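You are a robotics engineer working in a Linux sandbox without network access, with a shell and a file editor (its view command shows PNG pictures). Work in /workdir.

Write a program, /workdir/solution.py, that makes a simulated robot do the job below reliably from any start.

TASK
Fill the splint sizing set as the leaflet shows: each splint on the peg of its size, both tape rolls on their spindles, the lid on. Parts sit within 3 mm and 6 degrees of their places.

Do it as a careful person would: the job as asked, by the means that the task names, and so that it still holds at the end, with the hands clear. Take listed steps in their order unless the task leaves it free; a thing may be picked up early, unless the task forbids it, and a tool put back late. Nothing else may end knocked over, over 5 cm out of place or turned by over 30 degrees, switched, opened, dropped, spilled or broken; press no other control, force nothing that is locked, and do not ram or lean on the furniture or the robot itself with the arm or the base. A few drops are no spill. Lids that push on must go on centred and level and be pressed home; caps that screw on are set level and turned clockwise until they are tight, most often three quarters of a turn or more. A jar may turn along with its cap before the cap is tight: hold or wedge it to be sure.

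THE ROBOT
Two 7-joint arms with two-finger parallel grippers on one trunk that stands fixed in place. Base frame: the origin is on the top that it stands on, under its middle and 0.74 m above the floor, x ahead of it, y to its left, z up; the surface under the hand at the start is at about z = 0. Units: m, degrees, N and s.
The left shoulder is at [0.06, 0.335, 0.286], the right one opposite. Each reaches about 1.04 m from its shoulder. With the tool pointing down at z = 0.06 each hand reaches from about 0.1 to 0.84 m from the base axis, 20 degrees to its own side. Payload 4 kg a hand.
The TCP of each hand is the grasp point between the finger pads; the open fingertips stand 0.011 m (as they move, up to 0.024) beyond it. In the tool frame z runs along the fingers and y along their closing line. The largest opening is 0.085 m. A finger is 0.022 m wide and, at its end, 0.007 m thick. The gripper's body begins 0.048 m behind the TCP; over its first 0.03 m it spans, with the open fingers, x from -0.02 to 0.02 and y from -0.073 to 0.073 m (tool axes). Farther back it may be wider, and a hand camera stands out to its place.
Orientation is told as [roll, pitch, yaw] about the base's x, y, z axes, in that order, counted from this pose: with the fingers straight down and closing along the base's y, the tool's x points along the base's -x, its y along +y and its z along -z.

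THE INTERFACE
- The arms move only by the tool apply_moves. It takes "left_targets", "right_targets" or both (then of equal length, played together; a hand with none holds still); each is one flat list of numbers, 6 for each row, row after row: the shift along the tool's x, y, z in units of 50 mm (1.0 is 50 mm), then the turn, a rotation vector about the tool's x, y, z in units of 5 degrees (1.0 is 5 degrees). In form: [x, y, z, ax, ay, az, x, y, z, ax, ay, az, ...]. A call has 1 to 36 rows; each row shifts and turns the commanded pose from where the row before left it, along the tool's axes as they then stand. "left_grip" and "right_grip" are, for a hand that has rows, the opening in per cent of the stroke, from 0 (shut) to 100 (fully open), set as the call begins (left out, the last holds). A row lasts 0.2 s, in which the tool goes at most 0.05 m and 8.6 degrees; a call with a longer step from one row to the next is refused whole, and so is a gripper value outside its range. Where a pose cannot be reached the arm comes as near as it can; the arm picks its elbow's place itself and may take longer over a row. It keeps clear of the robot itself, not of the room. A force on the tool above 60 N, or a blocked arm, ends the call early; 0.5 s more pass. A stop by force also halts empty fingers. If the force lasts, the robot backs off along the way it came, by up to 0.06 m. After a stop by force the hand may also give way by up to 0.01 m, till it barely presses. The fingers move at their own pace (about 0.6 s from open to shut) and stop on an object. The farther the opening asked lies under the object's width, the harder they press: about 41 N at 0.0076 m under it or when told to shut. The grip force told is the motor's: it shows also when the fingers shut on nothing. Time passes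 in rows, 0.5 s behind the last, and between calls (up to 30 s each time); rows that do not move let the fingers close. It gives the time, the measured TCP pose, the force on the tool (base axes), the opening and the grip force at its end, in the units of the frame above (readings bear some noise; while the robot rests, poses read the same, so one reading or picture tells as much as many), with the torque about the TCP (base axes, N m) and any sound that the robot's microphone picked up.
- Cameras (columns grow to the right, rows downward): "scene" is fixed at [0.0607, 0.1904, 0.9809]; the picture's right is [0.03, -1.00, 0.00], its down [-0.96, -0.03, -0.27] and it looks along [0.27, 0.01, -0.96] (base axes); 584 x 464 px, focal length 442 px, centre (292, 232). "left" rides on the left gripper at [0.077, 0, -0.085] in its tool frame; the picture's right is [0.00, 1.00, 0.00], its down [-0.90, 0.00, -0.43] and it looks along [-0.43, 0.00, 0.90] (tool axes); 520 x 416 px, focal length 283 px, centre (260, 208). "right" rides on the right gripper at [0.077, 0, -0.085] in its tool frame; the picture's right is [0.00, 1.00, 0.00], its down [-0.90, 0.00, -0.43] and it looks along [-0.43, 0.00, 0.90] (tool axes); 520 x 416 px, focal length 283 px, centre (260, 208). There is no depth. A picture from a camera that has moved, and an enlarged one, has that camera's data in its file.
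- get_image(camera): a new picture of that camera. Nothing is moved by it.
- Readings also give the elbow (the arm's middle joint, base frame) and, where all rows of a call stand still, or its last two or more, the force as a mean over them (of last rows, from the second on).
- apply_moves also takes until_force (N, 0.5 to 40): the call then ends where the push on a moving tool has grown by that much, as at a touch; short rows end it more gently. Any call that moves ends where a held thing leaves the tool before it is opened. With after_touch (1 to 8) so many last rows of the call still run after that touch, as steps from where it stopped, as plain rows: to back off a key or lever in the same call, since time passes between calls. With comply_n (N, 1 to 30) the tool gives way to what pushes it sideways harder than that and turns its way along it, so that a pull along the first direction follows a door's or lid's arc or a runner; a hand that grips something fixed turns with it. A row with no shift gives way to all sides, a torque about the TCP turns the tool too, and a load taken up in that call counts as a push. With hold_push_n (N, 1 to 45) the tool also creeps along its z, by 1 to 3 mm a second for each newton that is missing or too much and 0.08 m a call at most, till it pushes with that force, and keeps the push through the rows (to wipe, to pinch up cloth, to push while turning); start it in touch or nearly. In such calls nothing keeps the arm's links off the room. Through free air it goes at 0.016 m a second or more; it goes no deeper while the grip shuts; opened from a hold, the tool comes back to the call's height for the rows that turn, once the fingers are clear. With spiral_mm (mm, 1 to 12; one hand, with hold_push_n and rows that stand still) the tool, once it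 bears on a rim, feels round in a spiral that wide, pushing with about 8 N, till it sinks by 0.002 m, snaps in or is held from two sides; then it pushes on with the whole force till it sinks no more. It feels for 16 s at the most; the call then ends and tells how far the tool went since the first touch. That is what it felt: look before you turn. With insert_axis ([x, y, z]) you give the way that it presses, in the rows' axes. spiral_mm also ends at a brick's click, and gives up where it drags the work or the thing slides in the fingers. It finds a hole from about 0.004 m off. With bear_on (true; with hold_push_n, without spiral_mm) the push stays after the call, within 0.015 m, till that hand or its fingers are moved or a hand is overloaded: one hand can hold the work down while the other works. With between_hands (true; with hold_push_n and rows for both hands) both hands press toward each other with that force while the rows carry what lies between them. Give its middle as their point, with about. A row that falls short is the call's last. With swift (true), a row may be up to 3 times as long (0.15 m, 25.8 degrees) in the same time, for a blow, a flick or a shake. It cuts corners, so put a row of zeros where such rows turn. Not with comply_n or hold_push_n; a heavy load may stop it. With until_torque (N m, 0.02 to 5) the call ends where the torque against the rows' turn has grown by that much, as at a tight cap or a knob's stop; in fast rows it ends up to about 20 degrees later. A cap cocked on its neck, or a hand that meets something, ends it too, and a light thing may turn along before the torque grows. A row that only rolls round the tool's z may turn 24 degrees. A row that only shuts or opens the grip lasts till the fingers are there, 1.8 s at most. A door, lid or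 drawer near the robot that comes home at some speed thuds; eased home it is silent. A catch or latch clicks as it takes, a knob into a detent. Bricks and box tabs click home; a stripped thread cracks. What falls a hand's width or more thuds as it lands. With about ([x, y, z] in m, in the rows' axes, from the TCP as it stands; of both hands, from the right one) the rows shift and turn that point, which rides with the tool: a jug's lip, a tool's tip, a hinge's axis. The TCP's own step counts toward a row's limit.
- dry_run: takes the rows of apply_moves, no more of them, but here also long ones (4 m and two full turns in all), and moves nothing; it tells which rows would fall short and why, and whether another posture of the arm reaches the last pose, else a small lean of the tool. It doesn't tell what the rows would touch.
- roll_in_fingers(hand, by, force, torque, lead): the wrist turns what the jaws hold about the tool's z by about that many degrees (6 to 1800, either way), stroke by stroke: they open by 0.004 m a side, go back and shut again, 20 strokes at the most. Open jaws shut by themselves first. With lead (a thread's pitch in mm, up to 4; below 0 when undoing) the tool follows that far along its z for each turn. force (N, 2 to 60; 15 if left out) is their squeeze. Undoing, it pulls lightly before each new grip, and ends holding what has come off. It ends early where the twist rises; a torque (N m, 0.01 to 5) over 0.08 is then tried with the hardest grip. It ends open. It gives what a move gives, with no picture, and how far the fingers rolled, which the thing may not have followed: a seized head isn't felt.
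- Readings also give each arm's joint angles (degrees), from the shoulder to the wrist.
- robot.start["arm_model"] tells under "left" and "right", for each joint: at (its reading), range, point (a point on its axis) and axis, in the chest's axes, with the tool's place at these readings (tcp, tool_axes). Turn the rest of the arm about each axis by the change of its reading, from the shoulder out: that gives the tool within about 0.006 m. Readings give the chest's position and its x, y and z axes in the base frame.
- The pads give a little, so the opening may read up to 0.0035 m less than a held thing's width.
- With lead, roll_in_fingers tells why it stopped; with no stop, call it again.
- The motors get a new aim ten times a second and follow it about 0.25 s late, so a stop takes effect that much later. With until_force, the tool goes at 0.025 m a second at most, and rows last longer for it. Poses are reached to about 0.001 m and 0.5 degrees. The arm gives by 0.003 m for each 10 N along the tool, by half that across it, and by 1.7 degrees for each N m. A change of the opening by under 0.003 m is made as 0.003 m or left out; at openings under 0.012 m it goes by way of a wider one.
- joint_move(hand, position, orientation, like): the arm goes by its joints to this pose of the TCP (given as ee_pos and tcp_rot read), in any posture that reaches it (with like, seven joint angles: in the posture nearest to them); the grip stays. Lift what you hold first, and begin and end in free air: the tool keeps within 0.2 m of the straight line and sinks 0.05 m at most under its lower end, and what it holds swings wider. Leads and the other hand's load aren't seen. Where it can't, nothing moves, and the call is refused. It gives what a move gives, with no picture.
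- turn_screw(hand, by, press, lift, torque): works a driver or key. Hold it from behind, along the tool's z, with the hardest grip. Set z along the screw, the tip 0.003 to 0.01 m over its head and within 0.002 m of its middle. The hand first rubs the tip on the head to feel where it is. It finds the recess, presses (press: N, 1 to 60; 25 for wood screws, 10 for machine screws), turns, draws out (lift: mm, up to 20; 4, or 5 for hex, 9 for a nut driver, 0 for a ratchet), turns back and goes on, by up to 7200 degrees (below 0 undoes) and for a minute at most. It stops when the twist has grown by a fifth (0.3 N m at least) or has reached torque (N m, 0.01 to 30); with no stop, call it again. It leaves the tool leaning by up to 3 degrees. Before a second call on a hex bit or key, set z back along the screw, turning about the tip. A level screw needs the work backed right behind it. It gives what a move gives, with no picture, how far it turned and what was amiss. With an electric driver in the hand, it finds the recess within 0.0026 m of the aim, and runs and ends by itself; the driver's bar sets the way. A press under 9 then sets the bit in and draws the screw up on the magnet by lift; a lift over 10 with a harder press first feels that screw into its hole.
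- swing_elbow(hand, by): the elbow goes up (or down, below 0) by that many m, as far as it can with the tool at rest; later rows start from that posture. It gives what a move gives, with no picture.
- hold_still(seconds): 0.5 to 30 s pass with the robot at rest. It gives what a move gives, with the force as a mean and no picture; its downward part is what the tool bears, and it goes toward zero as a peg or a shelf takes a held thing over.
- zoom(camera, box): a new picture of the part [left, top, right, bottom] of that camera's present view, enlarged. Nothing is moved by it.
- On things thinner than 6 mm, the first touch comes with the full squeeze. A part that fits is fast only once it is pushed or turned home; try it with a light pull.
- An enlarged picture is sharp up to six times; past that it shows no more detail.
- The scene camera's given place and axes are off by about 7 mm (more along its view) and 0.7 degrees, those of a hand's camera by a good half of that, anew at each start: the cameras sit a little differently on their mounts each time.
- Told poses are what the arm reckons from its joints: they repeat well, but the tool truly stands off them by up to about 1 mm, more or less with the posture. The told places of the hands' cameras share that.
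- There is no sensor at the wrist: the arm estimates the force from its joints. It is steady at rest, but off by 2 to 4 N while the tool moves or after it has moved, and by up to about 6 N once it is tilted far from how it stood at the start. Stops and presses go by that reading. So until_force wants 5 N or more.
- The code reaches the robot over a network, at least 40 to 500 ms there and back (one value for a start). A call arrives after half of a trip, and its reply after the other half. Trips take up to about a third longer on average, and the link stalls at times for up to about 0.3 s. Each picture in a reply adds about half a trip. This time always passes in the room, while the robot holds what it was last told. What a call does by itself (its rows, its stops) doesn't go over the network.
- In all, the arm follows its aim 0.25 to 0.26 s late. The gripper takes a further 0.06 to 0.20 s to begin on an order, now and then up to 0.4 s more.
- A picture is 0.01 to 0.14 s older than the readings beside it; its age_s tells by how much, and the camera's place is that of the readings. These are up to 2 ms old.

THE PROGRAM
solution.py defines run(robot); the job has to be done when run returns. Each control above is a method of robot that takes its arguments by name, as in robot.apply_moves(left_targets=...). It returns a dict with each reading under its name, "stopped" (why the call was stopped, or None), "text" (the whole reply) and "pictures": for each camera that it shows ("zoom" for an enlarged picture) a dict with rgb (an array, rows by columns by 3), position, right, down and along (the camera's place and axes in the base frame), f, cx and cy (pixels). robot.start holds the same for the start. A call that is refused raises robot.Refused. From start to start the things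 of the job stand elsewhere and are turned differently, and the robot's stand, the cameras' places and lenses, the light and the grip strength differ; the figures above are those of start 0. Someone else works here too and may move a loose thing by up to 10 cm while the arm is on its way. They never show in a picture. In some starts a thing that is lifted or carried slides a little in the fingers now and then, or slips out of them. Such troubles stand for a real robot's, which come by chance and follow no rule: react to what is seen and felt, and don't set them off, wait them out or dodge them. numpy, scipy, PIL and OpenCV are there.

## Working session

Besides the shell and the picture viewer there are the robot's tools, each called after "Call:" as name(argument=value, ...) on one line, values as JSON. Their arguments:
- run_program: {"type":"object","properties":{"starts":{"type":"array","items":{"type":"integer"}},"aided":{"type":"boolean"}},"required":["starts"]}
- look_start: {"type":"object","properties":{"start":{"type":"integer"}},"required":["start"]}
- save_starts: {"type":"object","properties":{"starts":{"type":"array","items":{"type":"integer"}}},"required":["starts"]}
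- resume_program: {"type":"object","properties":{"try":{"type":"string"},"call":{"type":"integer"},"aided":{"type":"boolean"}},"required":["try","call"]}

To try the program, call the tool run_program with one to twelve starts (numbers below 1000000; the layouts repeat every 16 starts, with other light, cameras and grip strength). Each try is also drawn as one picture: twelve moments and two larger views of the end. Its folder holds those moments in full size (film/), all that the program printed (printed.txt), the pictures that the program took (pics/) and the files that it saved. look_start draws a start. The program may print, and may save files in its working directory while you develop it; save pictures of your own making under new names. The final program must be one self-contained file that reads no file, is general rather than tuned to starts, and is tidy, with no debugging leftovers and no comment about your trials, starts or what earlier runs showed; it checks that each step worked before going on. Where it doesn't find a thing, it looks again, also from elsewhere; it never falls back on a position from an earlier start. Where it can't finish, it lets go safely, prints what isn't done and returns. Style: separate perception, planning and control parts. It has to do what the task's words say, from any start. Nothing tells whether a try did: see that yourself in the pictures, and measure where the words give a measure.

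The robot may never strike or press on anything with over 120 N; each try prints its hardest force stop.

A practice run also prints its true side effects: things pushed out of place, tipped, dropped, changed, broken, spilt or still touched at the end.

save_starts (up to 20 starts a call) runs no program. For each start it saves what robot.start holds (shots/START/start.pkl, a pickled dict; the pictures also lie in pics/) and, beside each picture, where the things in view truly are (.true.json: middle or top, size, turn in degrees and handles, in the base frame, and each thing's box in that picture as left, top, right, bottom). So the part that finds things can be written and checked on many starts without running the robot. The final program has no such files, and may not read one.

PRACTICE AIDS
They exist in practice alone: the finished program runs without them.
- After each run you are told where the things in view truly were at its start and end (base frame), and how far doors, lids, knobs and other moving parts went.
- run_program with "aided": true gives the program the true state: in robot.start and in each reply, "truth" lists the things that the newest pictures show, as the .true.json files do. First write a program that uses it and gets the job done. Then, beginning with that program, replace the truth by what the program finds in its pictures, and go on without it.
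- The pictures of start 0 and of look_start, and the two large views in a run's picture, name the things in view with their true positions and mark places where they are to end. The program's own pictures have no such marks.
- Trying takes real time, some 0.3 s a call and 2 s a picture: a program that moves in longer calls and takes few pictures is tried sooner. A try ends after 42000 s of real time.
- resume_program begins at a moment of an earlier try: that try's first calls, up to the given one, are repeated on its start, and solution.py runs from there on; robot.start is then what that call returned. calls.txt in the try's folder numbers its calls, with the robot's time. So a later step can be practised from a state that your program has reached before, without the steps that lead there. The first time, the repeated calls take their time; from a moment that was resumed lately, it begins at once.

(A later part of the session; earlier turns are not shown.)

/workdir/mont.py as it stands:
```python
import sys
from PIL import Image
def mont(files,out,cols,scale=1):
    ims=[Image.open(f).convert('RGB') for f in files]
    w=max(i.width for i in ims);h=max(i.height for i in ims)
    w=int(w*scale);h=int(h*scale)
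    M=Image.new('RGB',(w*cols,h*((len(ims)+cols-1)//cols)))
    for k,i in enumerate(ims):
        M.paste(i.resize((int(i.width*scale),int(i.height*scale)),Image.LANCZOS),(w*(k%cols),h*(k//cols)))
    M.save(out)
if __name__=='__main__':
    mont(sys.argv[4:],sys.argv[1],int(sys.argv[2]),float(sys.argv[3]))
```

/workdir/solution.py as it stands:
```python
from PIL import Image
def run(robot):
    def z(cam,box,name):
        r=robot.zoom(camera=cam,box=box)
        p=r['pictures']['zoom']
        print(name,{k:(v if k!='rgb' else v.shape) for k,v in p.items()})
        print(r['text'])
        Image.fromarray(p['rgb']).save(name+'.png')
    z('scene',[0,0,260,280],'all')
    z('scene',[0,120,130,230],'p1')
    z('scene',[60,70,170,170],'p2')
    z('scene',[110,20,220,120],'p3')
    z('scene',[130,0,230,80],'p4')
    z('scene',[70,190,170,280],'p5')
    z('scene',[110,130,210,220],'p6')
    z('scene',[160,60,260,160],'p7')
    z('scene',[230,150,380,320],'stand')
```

Call:
run_program(starts=[5])

```text
start 5: the program ran to its end; ended at 5 s after 9 calls; force stops 0; side effects: none; picture: runs/003_start5/film.png
truly, at the start (base frame, m): sizing stand middle [0.37, 0.218, 0.025], turned -135.0 degrees; white mallet splint middle [0.655, 0.236, 0.02], turned -147.0 degrees; yellow mallet splint middle [0.219, 0.078, 0.021], turned 2.0 degrees; orange mallet splint middle [0.347, 0.007, 0.022], turned -93.0 degrees; red mallet splint middle [0.508, 0.36, 0.023], turned 1.0 degrees; purple mallet splint middle [0.068, 0.056, 0.024], turned -103.0 degrees; blue mallet splint middle [0.308, 0.327, 0.025], turned 27.0 degrees; green mallet splint middle [0.516, 0.451, 0.026], turned 53.0 degrees; black mallet splint middle [0.355, 0.528, 0.027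], turned 33.0 degrees; strapping tape roll middle [0.586, 0.287, 0.013], turned 125.0 degrees; strapping tape roll middle [0.221, 0.236, 0.013], turned -56.0 degrees; sizing set lid middle [0.492, 0.125, 0.047], turned -133.0 degrees; sizing set leaflet middle [0.618, -0.012, 0.133], turned -137.0 degrees
truly, at the end (base frame, m): sizing stand middle [0.37, 0.218, 0.025], turned -135.0 degrees; white mallet splint middle [0.655, 0.236, 0.02], turned -147.0 degrees; yellow mallet splint middle [0.219, 0.078, 0.021], turned 2.0 degrees; orange mallet splint middle [0.347, 0.007, 0.022], turned -93.0 degrees; red mallet splint middle [0.508, 0.36, 0.023], turned 1.0 degrees; purple mallet splint middle [0.068, 0.056, 0.024], turned -103.0 degrees; blue mallet splint middle [0.308, 0.327, 0.025], turned 27.0 degrees; green mallet splint middle [0.516, 0.451, 0.026], turned 53.0 degrees; black mallet splint middle [0.355, 0.528, 0.027], turned 33.0 degrees; strapping tape roll middle [0.586, 0.287, 0.013], turned 125.0 degrees; strapping tape roll middle [0.221, 0.236, 0.013], turned -56.0 degrees; sizing set lid middle [0.492, 0.125, 0.047], turned -133.0 degrees; sizing set leaflet middle [0.618, -0.012, 0.133], turned -137.0 degrees
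.66 times; it has an f, cx and cy of its own
p1 {'position': array([0.4728, 0.5168, 0.9619]), 'right': array([-0.9634,  0.268 ,  0.    ]), 'down': array([ 0.2546,  0.9155, -0.3114]), 'along': array([-0.0834, -0.3   , -0.9503]), 'f': 2384.9, 'cx': 1231.7, 'cy': 472.4, 'age_s': 0.108, 'rgb': (464, 584, 3)}
4.22 times; it has an f, cx and cy of its own
p2 {'position': array([0.4728, 0.5168, 0.9619]), 'right': array([-0.9634,  0.268 ,  0.    ]), 'down': array([ 0.2546,  0.9155, -0.3114]), 'along': array([-0.0834, -0.3   , -0.9503]), 'f': 2623.4, 'cx': 1113.3, 'cy': 751.7, 'age_s': 0.106, 'rgb': (464, 584, 3)}
4.64 times; it has an f, cx and cy of its own
p3 {'position': array([0.4728, 0.5168, 0.9619]), 'right': array([-0.9634,  0.268 ,  0.    ]), 'down': array([ 0.2546,  0.9155, -0.3114]), 'along': array([-0.0834, -0.3   , -0.9503]), 'f': 2623.4, 'cx': 881.3, 'cy': 983.7, 'age_s': 0.111, 'rgb': (464, 584, 3)}
4.64 times; it has an f, cx and cy of its own
p4 {'position': array([0.4728, 0.5168, 0.9619]), 'right': array([-0.9634,  0.268 ,  0.    ]), 'down': array([ 0.2546,  0.9155, -0.3114]), 'along': array([-0.0834, -0.3   , -0.9503]), 'f': 3279.2, 'cx': 941.6, 'cy': 1345.6, 'age_s': 0.089, 'rgb': (464, 584, 3)}
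5.80 times; it has an f, cx and cy of its own
p5 {'position': array([0.4728, 0.5168, 0.9619]), 'right': array([-0.9634,  0.268 ,  0.    ]), 'down': array([ 0.2546,  0.9155, -0.3114]), 'along': array([-0.0834, -0.3   , -0.9503]), 'f': 2914.9, 'cx': 1178.8, 'cy': 216.5, 'age_s': 0.094, 'rgb': (464, 584, 3)}
5.16 times; it has an f, cx and cy of its own
p6 {'position': array([0.4728, 0.5168, 0.9619]), 'right': array([-0.9634,  0.268 ,  0.    ]), 'down': array([ 0.2546,  0.9155, -0.3114]), 'along': array([-0.0834, -0.3   , -0.9503]), 'f': 2914.9, 'cx': 972.5, 'cy': 525.9, 'age_s': 0.088, 'rgb': (464, 584, 3)}
5.16 times; it has an f, cx and cy of its own
p7 {'position': array([0.4728, 0.5168, 0.9619]), 'right': array([-0.9634,  0.268 ,  0.    ]), 'down': array([ 0.2546,  0.9155, -0.3114]), 'along': array([-0.0834, -0.3   , -0.9503]), 'f': 2623.4, 'cx': 672.5, 'cy': 798.1, 'age_s': 0.097, 'rgb': (464, 584, 3)}
4.64 times; it has an f, cx and cy of its own
stand {'position': array([0.4728, 0.5168, 0.9619]), 'right': array([-0.9634,  0.268 ,  0.    ]), 'down': array([ 0.2546,  0.9155, -0.3114]), 'along': array([-0.0834, -0.3   , -0.9503]), 'f': 1543.2, 'cx': 256.5, 'cy': 223.8, 'age_s': 0.091, 'rgb': (464, 584, 3)}
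2.73 times; it has an f, cx and cy of its own
```

```bash
cd /workdir; ls runs/003_start5 runs/003_start5/*/; cd runs/003_start5; python3 ../../mont.py ../../v/a.png 3 1 all.png p1.png p2.png p3.png p4.png p5.png p6.png p7.png stand.png
```

```text
runs/003_start5:
all.png
calls.txt
film
film.png
p1.png
p2.png
p3.png
p4.png
p5.png
p6.png
p7.png
pics
printed.txt
solution.py
stand.png

runs/003_start5/film/:
00_0s.png
01_0s.png
02_0s.png
03_0s.png
04_0s.png
05_0s.png
06_5s.png
07_5s.png
08_5s.png
09_5s.png
10_5s.png
11_5s.png

runs/003_start5/pics/:
000_left.json
000_left.png
000_right.json
000_right.png
000_scene.json
000_scene.png
001_zoom.json
001_zoom.png
002_zoom.json
002_zoom.png
003_zoom.json
003_zoom.png
004_zoom.json
004_zoom.png
005_zoom.json
005_zoom.png
006_zoom.json
006_zoom.png
007_zoom.json
007_zoom.png
008_zoom.json
008_zoom.png
009_zoom.json
009_zoom.png
```

View /workdir/v/a.png

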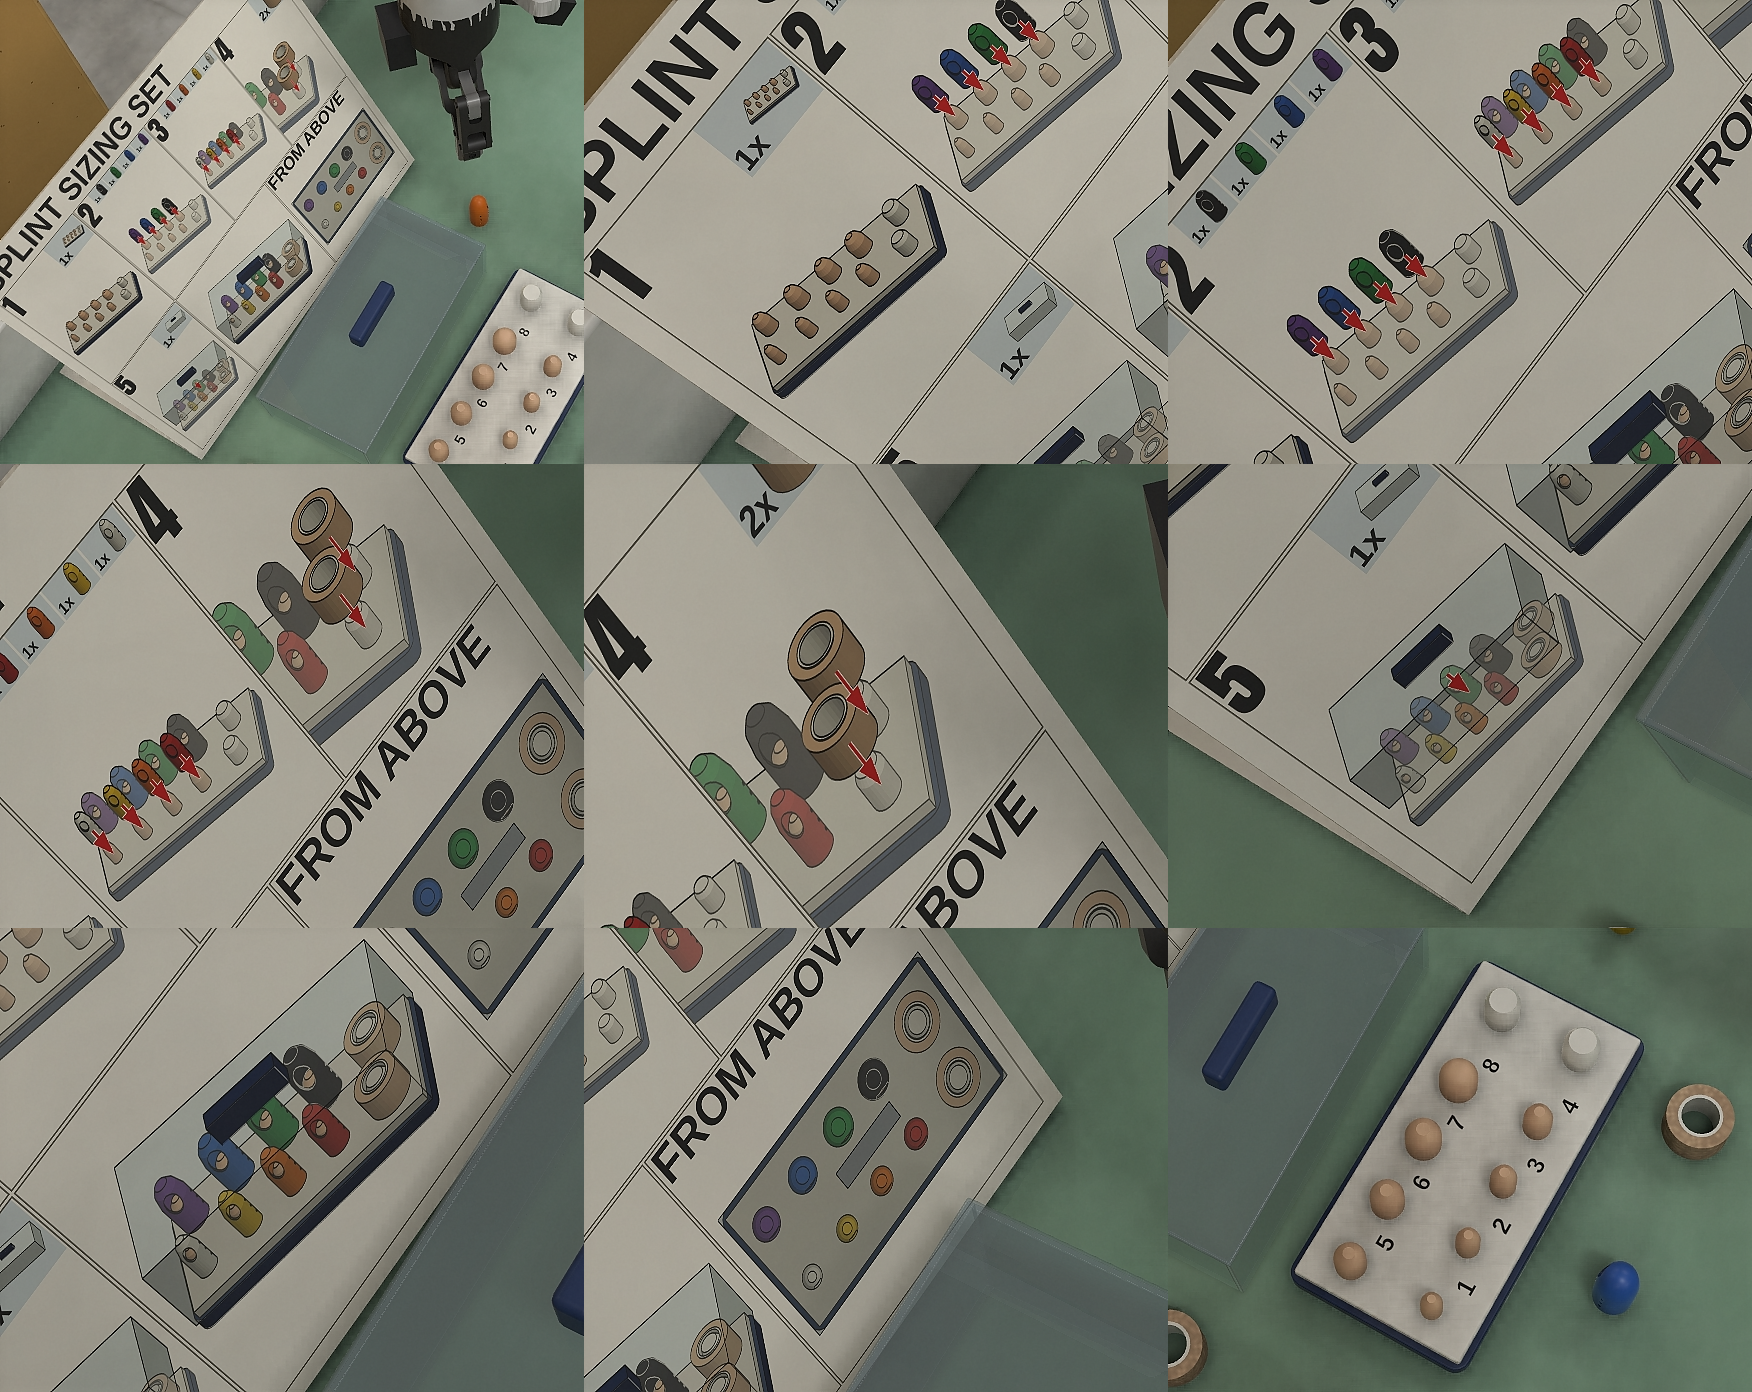

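View /workdir/runs/003_start5/film.png

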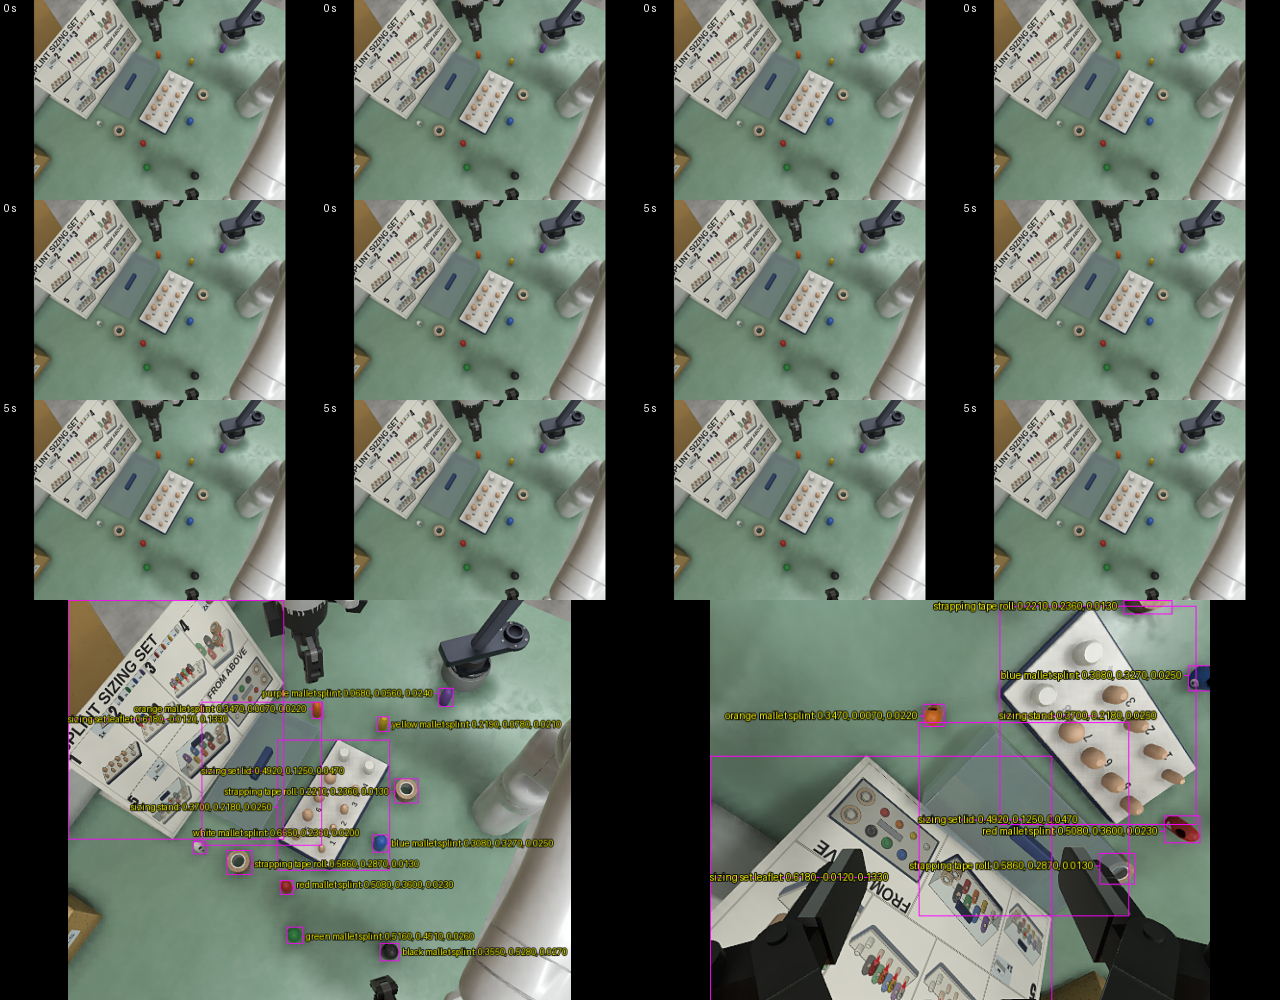

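```bash
cd /workdir
cat > xlib.py <<'E'
import numpy as np, time, pickle
from PIL import Image
from scipy.spatial.transform import Rotation as Rot
R0=np.diag([-1.,1,-1])
def RM(r,p,y): return Rot.from_euler('xyz',[r,p,y],degrees=True).as_matrix()@R0
class X:
    def __init__(s,robot):
        s.r=robot; s.last=robot.start
    def pose(s,h): return np.array(s.last[h+'_ee_pos']),RM(*s.last[h+'_tcp_rot'])
    def rows(s,h,p1,R1,step=0.045,ang=8):
        p0,Ra=s.pose(h)
        rv=Rot.from_matrix(Ra.T@R1).as_rotvec()
        n=int(max(1,np.ceil(np.linalg.norm(p1-p0)/step),np.ceil(np.degrees(np.linalg.norm(rv))/ang)))
        out=[];R=Ra
        for i in range(n):
            out+=list(R.T@(p1-p0)/n/0.05)+list(np.degrees(rv)/n/5)
            R=R@Rot.from_rotvec(rv/n).as_matrix()
        return [float(v) for v in out]
    def go(s,h,p,rpy,grip=None,step=0.045,**kw):
        rows=s.rows(h,np.array(p,float),RM(*rpy),step)
        a={h+'_targets':rows}
        if grip is not None: a[h+'_grip']=grip
        s.last=s.r.apply_moves(**a,**kw)
        print('go',np.round(p,4),np.round(rpy,1),'->',s.last[h+'_ee_pos'],s.last[h+'_tcp_rot'],s.last[h+'_force'],s.last[h+'_gripper_width'],s.last[h+'_grasp_force'],s.last['stopped'],list(s.last['pictures']))
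        return s.last
    def zoom_at(s,h,P,half,pic=None):
        c=pic or s.r.get_image(camera=h)['pictures'][h]
        d=np.array(P)-c['position']; z=d@c['along']
        u=c['cx']+c['f']*(d@c['right'])/z; v=c['cy']+c['f']*(d@c['down'])/z
        w=c['f']*half/z
        return s.r.zoom(camera=h,box=[int(max(0,u-w*1.25)),int(max(0,v-w)),int(min(520,u+w*1.25)),int(min(416,v+w))])['pictures']['zoom']
E
cat xlib.py > solution.py; cat >> solution.py <<'E'
def run(robot):
    x=X(robot)
    t0=time.time()
    r=x.go('left',[0.40,0.55,0.15],[0,0,0]); print(r['text'],time.time()-t0)
    # green at 0.516,0.451 yaw 53 : window presumably at yaw-90
    P=np.array([0.516,0.451,0.026])
    for yaw in [-37,53,143]:
        d=np.array([np.cos(np.radians(yaw)),np.sin(np.radians(yaw)),0])
        r=x.go('left',P+[0,0,0.07],[0,0,yaw])
        x.zoom_at('left',P,0.035,r['pictures'].get('left'))
        print(r['left_joint angles'])
    print(robot.dry_run(left_targets=[0,0,0,0,0,-30])['text'])
    print(robot.dry_run(left_targets=[0,0,0,0,0,60]))
E
```

```text
(no output)
```

Call:
run_program(starts=[5])

```text
start 5: the program ran to its end; ended at 13 s after 12 calls; force stops 0; side effects: none; picture: runs/004_start5/film.png
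truly, at the start (base frame, m): sizing stand middle [0.37, 0.218, 0.025], turned -135.0 degrees; white mallet splint middle [0.655, 0.236, 0.02], turned -147.0 degrees; yellow mallet splint middle [0.219, 0.078, 0.021], turned 2.0 degrees; orange mallet splint middle [0.347, 0.007, 0.022], turned -93.0 degrees; red mallet splint middle [0.508, 0.36, 0.023], turned 1.0 degrees; purple mallet splint middle [0.068, 0.056, 0.024], turned -103.0 degrees; blue mallet splint middle [0.308, 0.327, 0.025], turned 27.0 degrees; green mallet splint middle [0.516, 0.451, 0.026], turned 53.0 degrees; black mallet splint middle [0.355, 0.528, 0.027], turned 33.0 degrees; strapping tape roll middle [0.586, 0.287, 0.013], turned 125.0 degrees; strapping tape roll middle [0.221, 0.236, 0.013], turned -56.0 degrees; sizing set lid middle [0.492, 0.125, 0.047], turned -133.0 degrees; sizing set leaflet middle [0.618, -0.012, 0.133], turned -137.0 degrees
truly, at the end (base frame, m): sizing stand middle [0.37, 0.218, 0.025], turned -135.0 degrees; white mallet splint middle [0.655, 0.236, 0.02], turned -147.0 degrees; orange mallet splint middle [0.347, 0.007, 0.022], turned -93.0 degrees; red mallet splint middle [0.508, 0.36, 0.023], turned 1.0 degrees; purple mallet splint middle [0.068, 0.056, 0.024], turned -103.0 degrees; blue mallet splint middle [0.308, 0.327, 0.025], turned 27.0 degrees; green mallet splint middle [0.575, 0.376, 0.026], turned 53.0 degrees; black mallet splint middle [0.355, 0.528, 0.027], turned 33.0 degrees; strapping tape roll middle [0.586, 0.287, 0.013], turned 125.0 degrees; strapping tape roll middle [0.221, 0.236, 0.013], turned -56.0 degrees; sizing set lid middle [0.492, 0.125, 0.047], turned -133.0 degrees; sizing set leaflet middle [0.618, -0.012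, 0.133], turned -137.0 degrees
go [0.4  0.55 0.15] [0 0 0] -> [0.4, 0.5499, 0.1496] [0.1, 0.0, 0.0] [0.1, 0.4, 1.4] 0.0852 0.0 None []
t: 1.5
left_ee_pos: [0.4, 0.5499, 0.1496]
left_tcp_rot: [0.1, 0.0, 0.0]
left_force: [0.1, 0.4, 1.4]
left_moment: [-0.12, -0.02, 0.37]
left_gripper_width: 0.0852
left_grasp_force: 0.0
left_joint angles: [-25.1, 24.1, 10.7, 108.3, -5.7, 48.1, -141.3]
left_elbow: [0.2139, 0.4081, 0.6689]
right_ee_pos: [0.374, 0.0388, 0.2736]
right_tcp_rot: [0.0, 0.0, 0.0]
right_force: [0.1, 0.0, 0.0]
right_moment: [0.0, 0.01, 0.0]
right_gripper_width: 0.0852
right_grasp_force: 0.0
right_joint angles: [49.9, 25.4, 0.8, 79.8, -0.4, 74.8, 130.9]
right_elbow: [0.1808, -0.1949, 0.6661]
left joints allow a turn about the tool's z of: [360.0, -90.0]
chest position: [-0.0001, -0.0, 0.2858]
chest axes: [[1.0, 0.0, 0.0], [0.0, 1.0, 0.0], [0.0, 0.0, 1.0]] 1.103712797164917
go [0.516 0.451 0.096] [  0   0 -37] -> [0.5168, 0.4517, 0.0974] [-0.2, -0.1, -36.7] [0.0, -0.3, 1.6] 0.0852 0.1 None []
[-15.8, 36.1, -0.8, 98.1, 0.4, 46.0, -128.4]
go [0.516 0.451 0.096] [ 0  0 53] -> [0.5154, 0.4501, 0.0958] [0.0, 0.1, 52.8] [0.5, 0.8, 1.3] 0.0852 0.0 None []
[21.3, 49.1, 61.6, 100.0, -48.8, 62.1, -175.5]
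go [0.516 0.451 0.096] [  0   0 143] -> [0.5149, 0.4499, 0.0956] [0.0, 0.0, 72.4] [0.5, 0.2, 0.7] 0.0852 0.0 None []
[23.6, 91.7, 117.3, 100.3, -86.6, 117.2, -175.3]
left hand would fall short: row 1 (row 1: joint 6, 7 at its end (1 is at the shoulder); short by 0.0 m and 150.0 degrees; another posture of the arm reaches the last pose)
{'stopped': None, 'text': 'every row is in reach', 'every row is in reach': '', 'pictures': {}}
```

```bash
cd /workdir; ls runs/004_start5/pics | grep png; cat runs/004_start5/calls.txt | cut -c1-200; python3 mont.py v/a.png 3 1 runs/004_start5/pics/00[1-9]*.png
```

```text
000_left.png
000_right.png
000_scene.png
003_left.png
004_zoom.png
007_left.png
008_zoom.png
010_left.png
011_zoom.png
1 1.5 s apply_moves
2 4.0 s apply_moves
3 4.3 s get_image
4 4.7 s zoom
5 8.0 s apply_moves
6 8.2 s get_image
7 8.7 s zoom
8 11.4 s apply_moves
9 11.7 s get_image
10 12.1 s zoom
11 12.5 s dry_run
12 12.8 s dry_run
```

View /workdir/v/a.png

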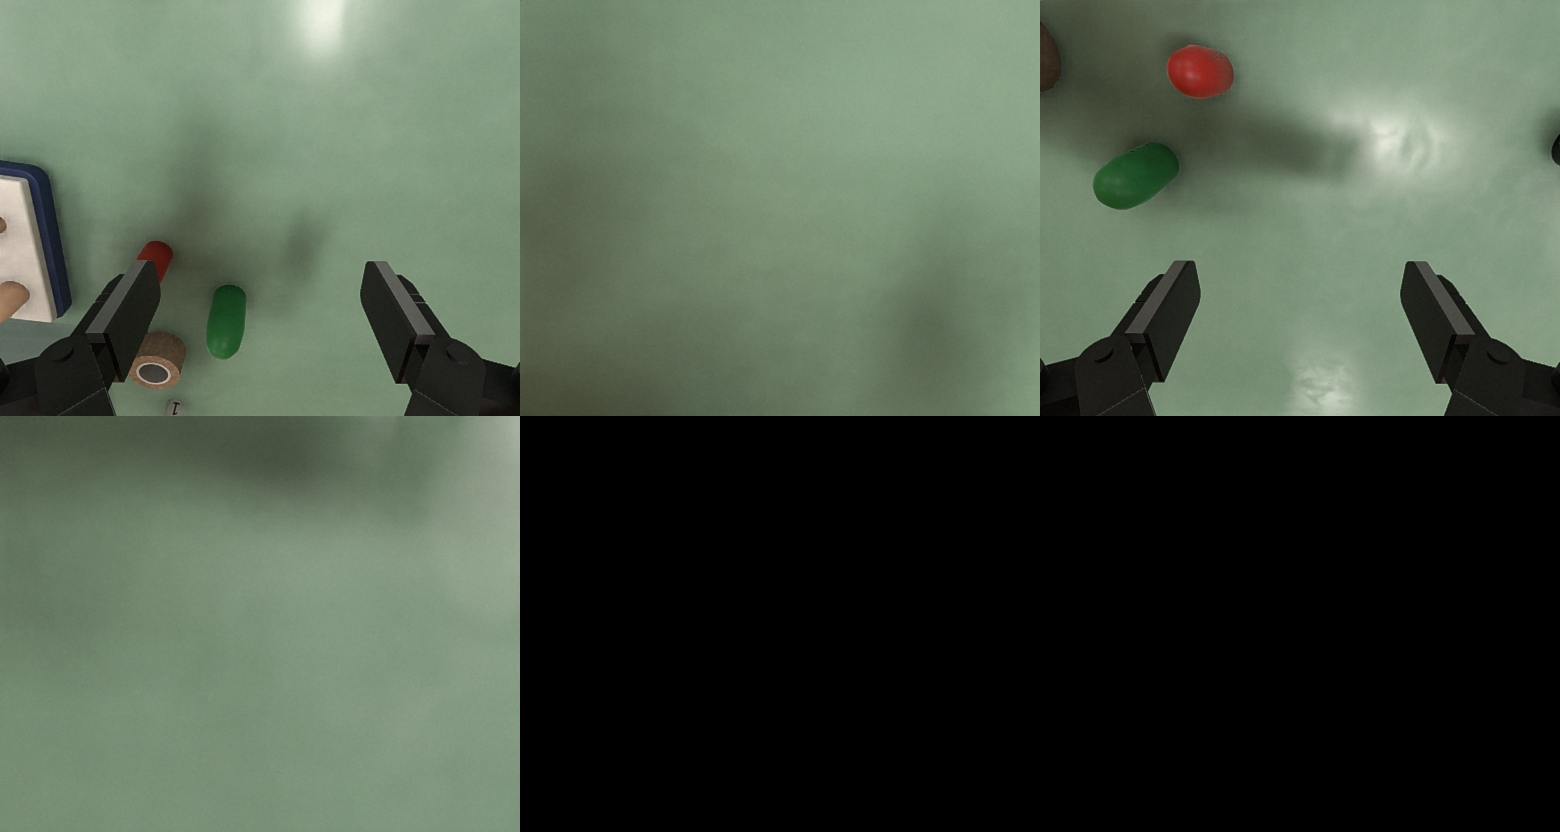

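```bash
cd /workdir; cat >> xlib.py <<'E'
def truth(r,name):
    return [t for t in r['truth'] if name in t['name']]
E
cat xlib.py > solution.py; cat >> solution.py <<'E'
def run(robot):
    x=X(robot)
    print(str(robot.start['truth'])[:300])
    r=x.go('left',[0.40,0.55,0.15],[0,0,0])
    r=x.go('left',[0.45,0.5,0.12],[0,0,0])
    r=robot.get_image(camera='scene')
    P=np.array([0.355,0.528,0.027])
    for yaw in [33,-12,-57,-102,-147]:
        d=np.array([np.cos(np.radians(yaw)),np.sin(np.radians(yaw)),0])
        r=x.go('left',P+[0,0,0.055]-0.03*d,[0,0,yaw])
        x.zoom_at('left',P,0.032)
        print(r['left_joint angles'])
    r=x.go('left',P+[0,0,0.1],[0,0,-57])
    r=x.go('left',P+[0,0,0.0],[0,0,-57],grip=60,step=0.02)
    x.zoom_at('left',P,0.04)
    r=x.go('left',P+[0,0,0.0],[0,0,-57],grip=30)
    r=x.go('left',P+[0,0,0.0],[0,0,-57])
    x.zoom_at('left',P,0.04)
    Q=np.array([0.40,0.40,0.3])
    r=x.go('left',P+[0,0,0.2],[0,0,-57])
    r=x.go('left',Q,[0,0,-57])
    r=x.go('left',Q,[0,0,0])
    r=x.go('right',[0.374,0.05,0.33],[0,0,0])
    r=x.go('right',[0.40,0.25,0.29],[70,0,0])
    r=robot.get_image(camera='right')
    x.zoom_at('right',Q,0.05)
    r=x.go('left',Q,[0,0,-90])
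    x.zoom_at('right',Q,0.05)
    r=x.go('left',Q,[-80,0,0])
    x.zoom_at('right',Q,0.05)
    r=robot.get_image(camera='scene')
E
```

```text
(no output)
```

Call:
run_program(starts=[5], aided=true)

```text
start 5: the program ran to its end; ended at 49 s after 41 calls; force stops 0; side effects: fs splint8 is still touched; picture: runs/005_start5/film.png
truly, at the start (base frame, m): sizing stand middle [0.37, 0.218, 0.025], turned -135.0 degrees; white mallet splint middle [0.655, 0.236, 0.02], turned -147.0 degrees; yellow mallet splint middle [0.219, 0.078, 0.021], turned 2.0 degrees; orange mallet splint middle [0.347, 0.007, 0.022], turned -93.0 degrees; red mallet splint middle [0.508, 0.36, 0.023], turned 1.0 degrees; purple mallet splint middle [0.068, 0.056, 0.024], turned -103.0 degrees; blue mallet splint middle [0.308, 0.327, 0.025], turned 27.0 degrees; green mallet splint middle [0.516, 0.451, 0.026], turned 53.0 degrees; black mallet splint middle [0.355, 0.528, 0.027], turned 33.0 degrees; strapping tape roll middle [0.586, 0.287, 0.013], turned 125.0 degrees; strapping tape roll middle [0.221, 0.236, 0.013], turned -56.0 degrees; sizing set lid middle [0.492, 0.125, 0.047], turned -133.0 degrees; sizing set leaflet middle [0.618, -0.012, 0.133], turned -137.0 degrees
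truly, at the end (base frame, m): sizing stand middle [0.37, 0.218, 0.025], turned -135.0 degrees; white mallet splint middle [0.655, 0.236, 0.02], turned -147.0 degrees; yellow mallet splint middle [0.219, 0.078, 0.021], turned 2.0 degrees; red mallet splint middle [0.508, 0.36, 0.023], turned 1.0 degrees; purple mallet splint middle [0.068, 0.056, 0.024], turned -103.0 degrees; blue mallet splint middle [0.308, 0.327, 0.025], turned 27.0 degrees; green mallet splint middle [0.516, 0.451, 0.026], turned 53.0 degrees; black mallet splint middle [0.4, 0.4, 0.3], turned 91.0 degrees; strapping tape roll middle [0.586, 0.287, 0.013], turned 125.0 degrees; strapping tape roll middle [0.221, 0.236, 0.013], turned -56.0 degrees; sizing set lid middle [0.492, 0.125, 0.047], turned -133.0 degrees; sizing set leaflet middle [0.618, -0.012, 0.133], turned -137.0 degrees
 {'name': 'white mallet splint', 'centre': [0.655, 0.236, 0.02], 'size': [0.019, 0.019, 0.039], 'yaw': -147.0, 'tilt': 0, 'foot_top_z': [0.0, 0.039]}, {'name':
go [0.4  0.55 0.15] [0 0 0] -> [0.3999, 0.5497, 0.1499] [0.0, 0.1, 0.0] [0.2, 0.2, 1.8] 0.0852 0.0 None []
go [0.45 0.5  0.12] [0 0 0] -> [0.4507, 0.5009, 0.1206] [0.0, 0.0, 0.0] [-0.5, 0.0, 0.6] 0.0852 0.1 None []
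go [0.3298 0.5117 0.082 ] [ 0  0 33] -> [0.3299, 0.5116, 0.0816] [-0.3, -0.1, 32.8] [0.5, -1.2, 1.0] 0.0852 0.0 None []
[-17.2, 25.5, 22.5, 127.7, -19.9, 30.0, -157.7]
go [0.3257 0.5342 0.082 ] [  0   0 -12] -> [0.3252, 0.5338, 0.082] [0.1, 0.0, -11.9] [0.3, -1.0, 2.1] 0.0852 0.0 None []
[-29.1, 25.5, 11.3, 125.7, -9.7, 29.6, -120.3]
go [0.3387 0.5532 0.082 ] [  0   0 -57] -> [0.3391, 0.553, 0.0819] [-0.1, 0.2, -56.8] [0.3, 0.1, 1.1] 0.0852 0.0 None []
[-40.6, 27.5, -2.7, 121.1, 2.8, 31.6, -87.3]
go [0.3612 0.5573 0.082 ] [   0    0 -102] -> [0.3607, 0.558, 0.0822] [-0.1, -0.2, -102.2] [0.2, -0.4, 0.1] 0.0852 0.0 None []
[-48.0, 30.2, -14.5, 116.9, 12.6, 34.5, -52.8]
go [0.3802 0.5443 0.082 ] [   0    0 -147] -> [0.3802, 0.5438, 0.0818] [0.2, 0.2, -147.0] [-0.9, -0.9, 2.0] 0.0852 0.1 None []
[-53.5, 32.8, -27.0, 115.6, 24.0, 36.7, -22.3]
go [0.355 0.528 0.127] [  0   0 -57] -> [0.3556, 0.5287, 0.1283] [-0.1, 0.2, -56.9] [-1.1, -1.0, 1.2] 0.0852 0.1 None []
go [0.355 0.528 0.027] [  0   0 -57] -> [0.3548, 0.5268, 0.0258] [-0.2, 0.2, -57.0] [0.1, 0.1, 1.9] 0.0512 0.1 None []
go [0.355 0.528 0.027] [  0   0 -57] -> [0.3551, 0.5282, 0.0275] [0.2, -0.2, -57.0] [0.0, -0.7, 1.9] 0.0296 17.3 None []
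go [0.355 0.528 0.027] [  0   0 -57] -> [0.3551, 0.5282, 0.0275] [0.2, -0.2, -57.0] [0.0, -0.6, 1.9] 0.0296 17.2 None []
go [0.355 0.528 0.227] [  0   0 -57] -> [0.3561, 0.5276, 0.2269] [-0.2, 0.2, -57.0] [0.2, 1.2, 1.4] 0.0296 17.5 None []
go [0.4 0.4 0.3] [  0   0 -57] -> [0.3998, 0.399, 0.2997] [-0.2, 0.2, -57.1] [-0.4, -0.2, 0.9] 0.0296 17.2 None []
go [0.4 0.4 0.3] [0 0 0] -> [0.4, 0.4005, 0.2993] [-0.1, -0.2, 0.1] [-1.0, -0.4, 0.7] 0.0296 17.3 None []
go [0.374 0.05  0.33 ] [0 0 0] -> [0.3735, 0.05, 0.3303] [0.0, 0.0, 0.0] [0.2, 1.2, -0.6] 0.0852 0.0 None []
go [0.4  0.25 0.29] [70  0  0] -> [0.3989, 0.2507, 0.2898] [70.1, 0.0, 0.3] [1.3, -1.2, 1.2] 0.0852 0.0 None []
go [0.4 0.4 0.3] [  0   0 -90] -> [0.3997, 0.4007, 0.3006] [0.2, 0.1, -89.7] [-0.7, -1.3, 0.9] 0.0296 17.0 None []
go [0.4 0.4 0.3] [-80   0   0] -> [0.3996, 0.3999, 0.2999] [-80.0, 0.2, -0.1] [-0.5, -1.6, 0.4] 0.0296 16.7 None []
```

```bash
cd /workdir; ls runs/005_start5/pics | grep png | tr '\n' ' '; python3 mont.py v/a.png 4 0.9 runs/005_start5/pics/*zoom.png $(ls runs/005_start5/pics/*left.png | tail -2)
```

```text
000_left.png 000_right.png 000_scene.png 003_scene.png 005_left.png 006_zoom.png 009_left.png 010_zoom.png 012_left.png 013_zoom.png 016_left.png 017_zoom.png 019_left.png 020_zoom.png 024_left.png 025_zoom.png 029_left.png 030_zoom.png 037_right.png 039_right.png 040_zoom.png 042_right.png 043_zoom.png 046_right.png 047_zoom.png 048_scene.png 
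```

View /workdir/v/a.png

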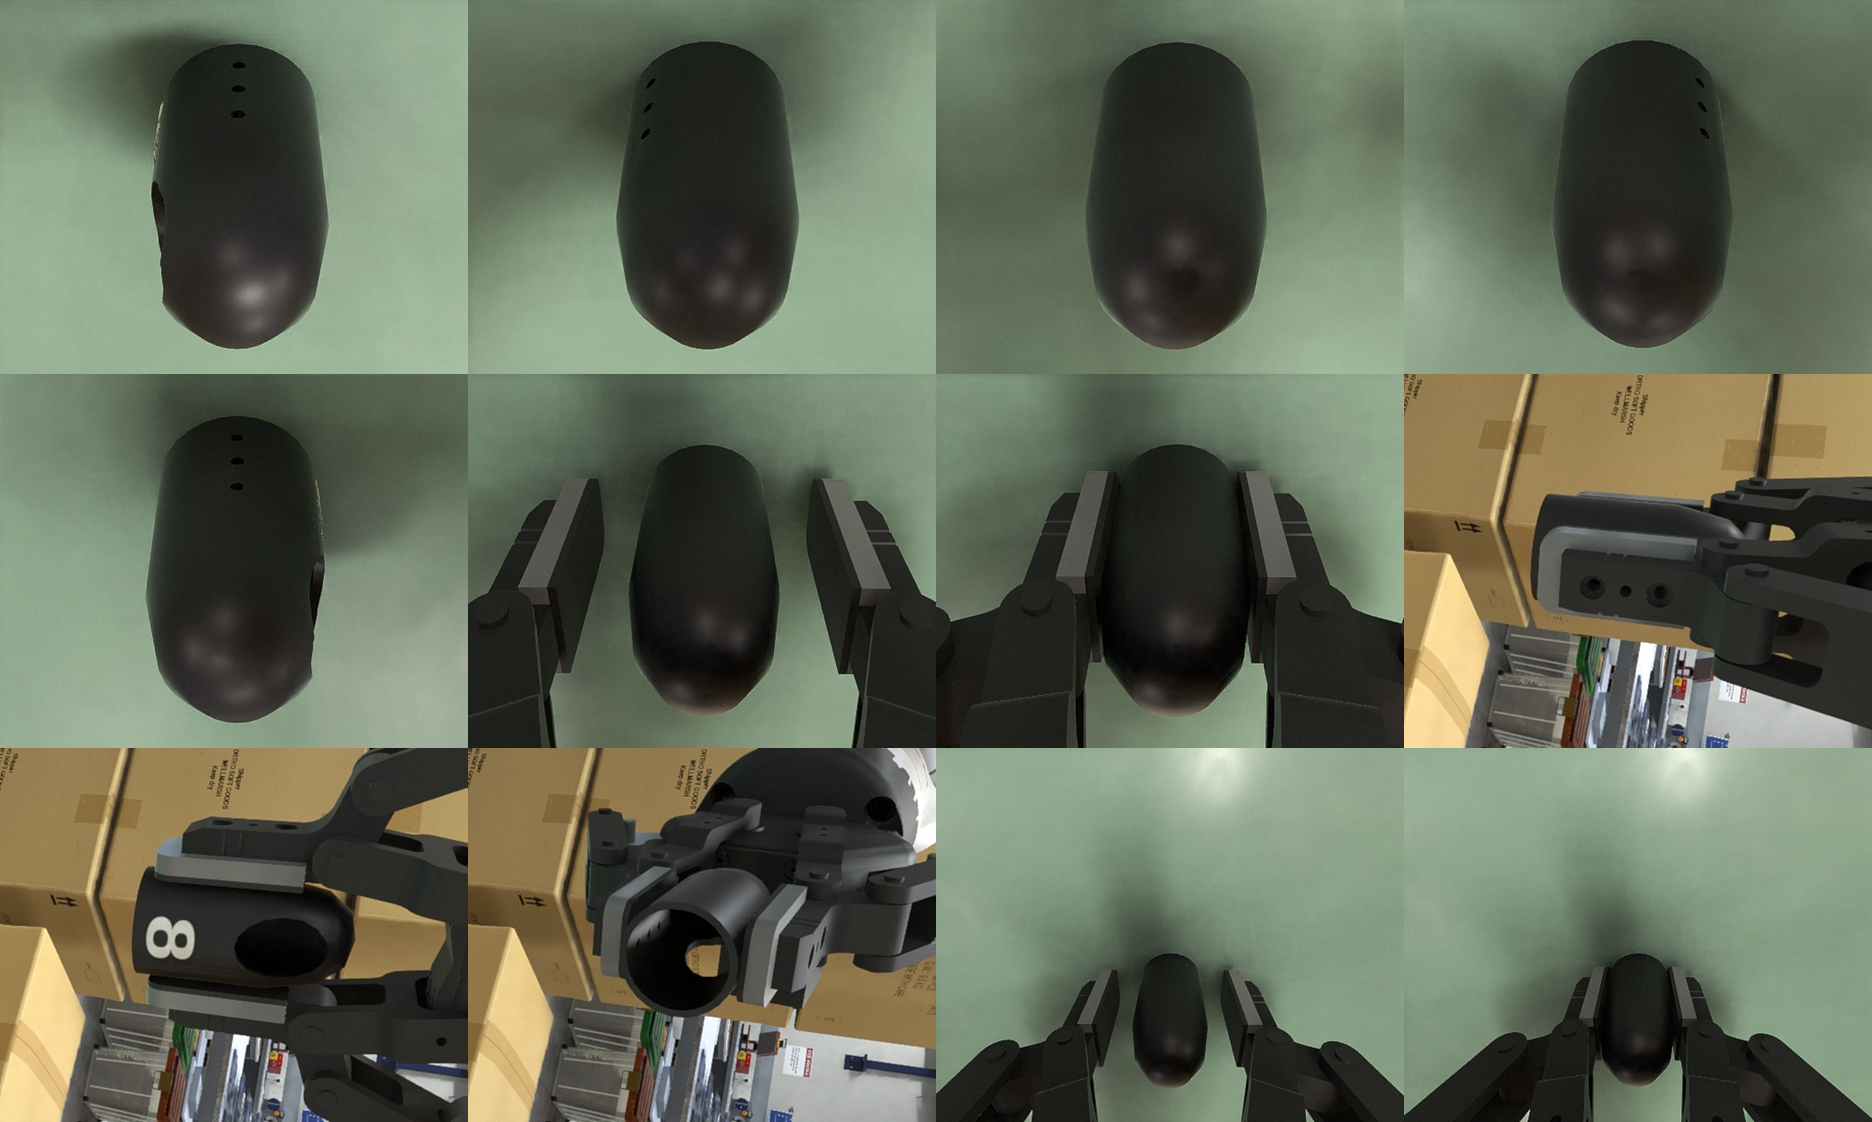

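```bash
cd /workdir
cat > kin0.py <<'E'
import numpy as np,pickle,json
from scipy.spatial.transform import Rotation as Rot
np.set_printoptions(precision=4,suppress=True)
for s in (0,3,7):
  S=pickle.load(open(f'shots/{s}/start.pkl','rb'))
  for h in ('left','right'):
    m=S['arm_model'][h]
    P=np.array(m['point']+[m['tcp']]);A=np.array(m['axis']);R=np.array(m['tool_axes']).T
    for i in range(7):
        Q=Rot.from_rotvec(-A[i]/np.linalg.norm(A[i])*np.radians(m['at'][i])).as_matrix()
        P[i+1:]=(P[i+1:]-P[i])@Q.T+P[i];A[i+1:]=A[i+1:]@Q.T;R=Q@R
    if s==0: print(h,P,A.round(2),R.round(2),sep='\n')
    else: print(h,P[-1],P[3])
sz={}
for s in range(16):
    for t in json.load(open(f'shots/{s}/pics/000_scene.true.json'))['things']: sz.setdefault(t['name'],set()).add(tuple(t['size']))
print(sz)
E
python3 kin0.py
```

```text
left
[[ 0.06    0.33   -0.1283]
 [ 0.06    0.3354  0.    ]
 [ 0.06    0.3418  0.2104]
 [ 0.06    0.3353  0.4208]
 [ 0.06    0.329   0.6292]
 [ 0.06    0.3289  0.7352]
 [ 0.06    0.3287  0.9026]
 [ 0.06    0.3287  1.0447]]
[[ 0.  0. -1.]
 [-0.  1.  0.]
 [ 0.  0.  1.]
 [ 0.  1. -0.]
 [-0.  0.  1.]
 [ 0.  1. -0.]
 [ 0.  0.  1.]]
[[-1. -0.  0.]
 [ 0. -1.  0.]
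 [ 0.  0.  1.]]
right
[[ 0.06   -0.33   -0.1283]
 [ 0.06   -0.3354  0.    ]
 [ 0.06   -0.3417  0.2104]
 [ 0.06   -0.3353  0.4208]
 [ 0.0599 -0.329   0.6292]
 [ 0.0599 -0.3289  0.7351]
 [ 0.06   -0.3287  0.9026]
 [ 0.06   -0.3287  1.0446]]
[[ 0.  0.  1.]
 [-0.  1.  0.]
 [ 0. -0. -1.]
 [ 0.  1. -0.]
 [ 0. -0. -1.]
 [ 0.  1. -0.]
 [-0. -0. -1.]]
[[-1. -0.  0.]
 [ 0. -1.  0.]
 [ 0.  0.  1.]]
left [0.0598 0.3286 1.0446] [0.06   0.3353 0.4208]
right [ 0.06   -0.3286  1.0447] [ 0.06   -0.3354  0.4208]
left [0.0602 0.3286 1.0447] [0.06   0.3354 0.4208]
right [ 0.06   -0.3285  1.0447] [ 0.06   -0.3354  0.4208]
{'sizing stand': {(0.256, 0.128, 0.05)}, 'white mallet splint': {(0.019, 0.019, 0.039)}, 'yellow mallet splint': {(0.02, 0.02, 0.041)}, 'orange mallet splint': {(0.022, 0.022, 0.044)}, 'red mallet splint': {(0.023, 0.023, 0.046)}, 'purple mallet splint': {(0.025, 0.025, 0.048)}, 'blue mallet splint': {(0.027, 0.027, 0.05)}, 'green mallet splint': {(0.028, 0.028, 0.052)}, 'black mallet splint': {(0.03, 0.03, 0.054)}, 'strapping tape roll': {(0.044, 0.044, 0.025)}, 'sizing set lid': {(0.256, 0.128, 0.093)}, 'sizing set leaflet': {(0.42, 0.193, 0.265)}}
```

```bash
cd /workdir; cat >> xlib.py <<'E'
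def Rz(a): return Rot.from_euler('z',a,degrees=True).as_matrix()
def Ry(a): return Rot.from_euler('y',a,degrees=True).as_matrix()
def tool(yaw,lean=0,side=0): return Rz(yaw)@R0@Ry(lean)@Rot.from_euler('x',side,degrees=True).as_matrix()
def rpy(R): return [float(v) for v in Rot.from_matrix(R@R0.T).as_euler('xyz',degrees=True)]
def ik(h,p,R):
    sg=1 if h=='left' else -1
    S=np.array([0.06,0.33*sg,0.286]); W=p-0.3095*R[:,2]; d=W-S; r=np.hypot(*d[:2]); D=np.linalg.norm(d)
    a,b=0.4208,0.3144
    q4=np.degrees(np.arccos(np.clip((D*D-a*a-b*b)/(2*a*b),-1,1)))
    q2=np.degrees(np.arctan2(r,d[2])-np.arctan2(b*np.sin(np.radians(q4)),a+b*np.cos(np.radians(q4))))
    az=np.degrees(np.arctan2(d[1],d[0]))
    M=(Rz(az)@Ry(q2+q4)).T@R@np.diag([-1.,-1,1])
    e=Rot.from_matrix(M).as_euler('ZYZ',degrees=True)
    return [float(v) for v in (-sg*az,q2,0,q4,sg*e[0],e[1],sg*e[2])]
def jm(x,h,p,R):
    p=np.array(p,float); q=ik(h,p,R); t=x.last['t']
    try:
        x.last=x.r.joint_move(hand=h,position=[float(v) for v in p],orientation=rpy(R),like=q)
    except x.r.Refused as e:
        print('refused',p,np.round(q),e); return False
    print('jm',h,p.round(3),np.round(q),'->',x.last[h+'_joint angles'],(np.array(x.last[h+'_ee_pos'])-p).round(4),round(x.last['t']-t,1))
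    return True
def aim(P,dist,yaw,lean):
    R=tool(yaw,lean); al=R@np.array([-0.431,0,0.9023])
    return np.array(P)-dist*al-R@np.array([0.077,0,-0.085]),R
E
cat xlib.py > solution.py; cat >> solution.py <<'E'
def run(robot):
    x=X(robot)
    jm(x,'right',[0.3,-0.35,0.4],tool(90))
    C=np.array([0.352,0.202,0.02])
    ex=np.array([np.cos(np.radians(-136)),np.sin(np.radians(-136)),0])
    for yaw,lean,dist in [(-46,0,0.26),(-90,0,0.26),(-136,0,0.26),(180,0,0.26),(134,0,0.26),(90,0,0.26),(44,0,0.26),(0,0,0.26),(44,-35,0.26),(-136,-35,0.26),(90,25,0.3)]:
        p,R=aim(C,dist,yaw,lean)
        if not jm(x,'left',p+[0,0,0.15],R): continue
        if not jm(x,'left',p,R): continue
        c=robot.get_image(camera='left')['pictures']['left']
        for k in (-0.07,0.07): x.zoom_at('left',C+k*ex,0.075,c)
        jm(x,'left',p+[0,0,0.15],R)
E
```

```text
(no output)
```

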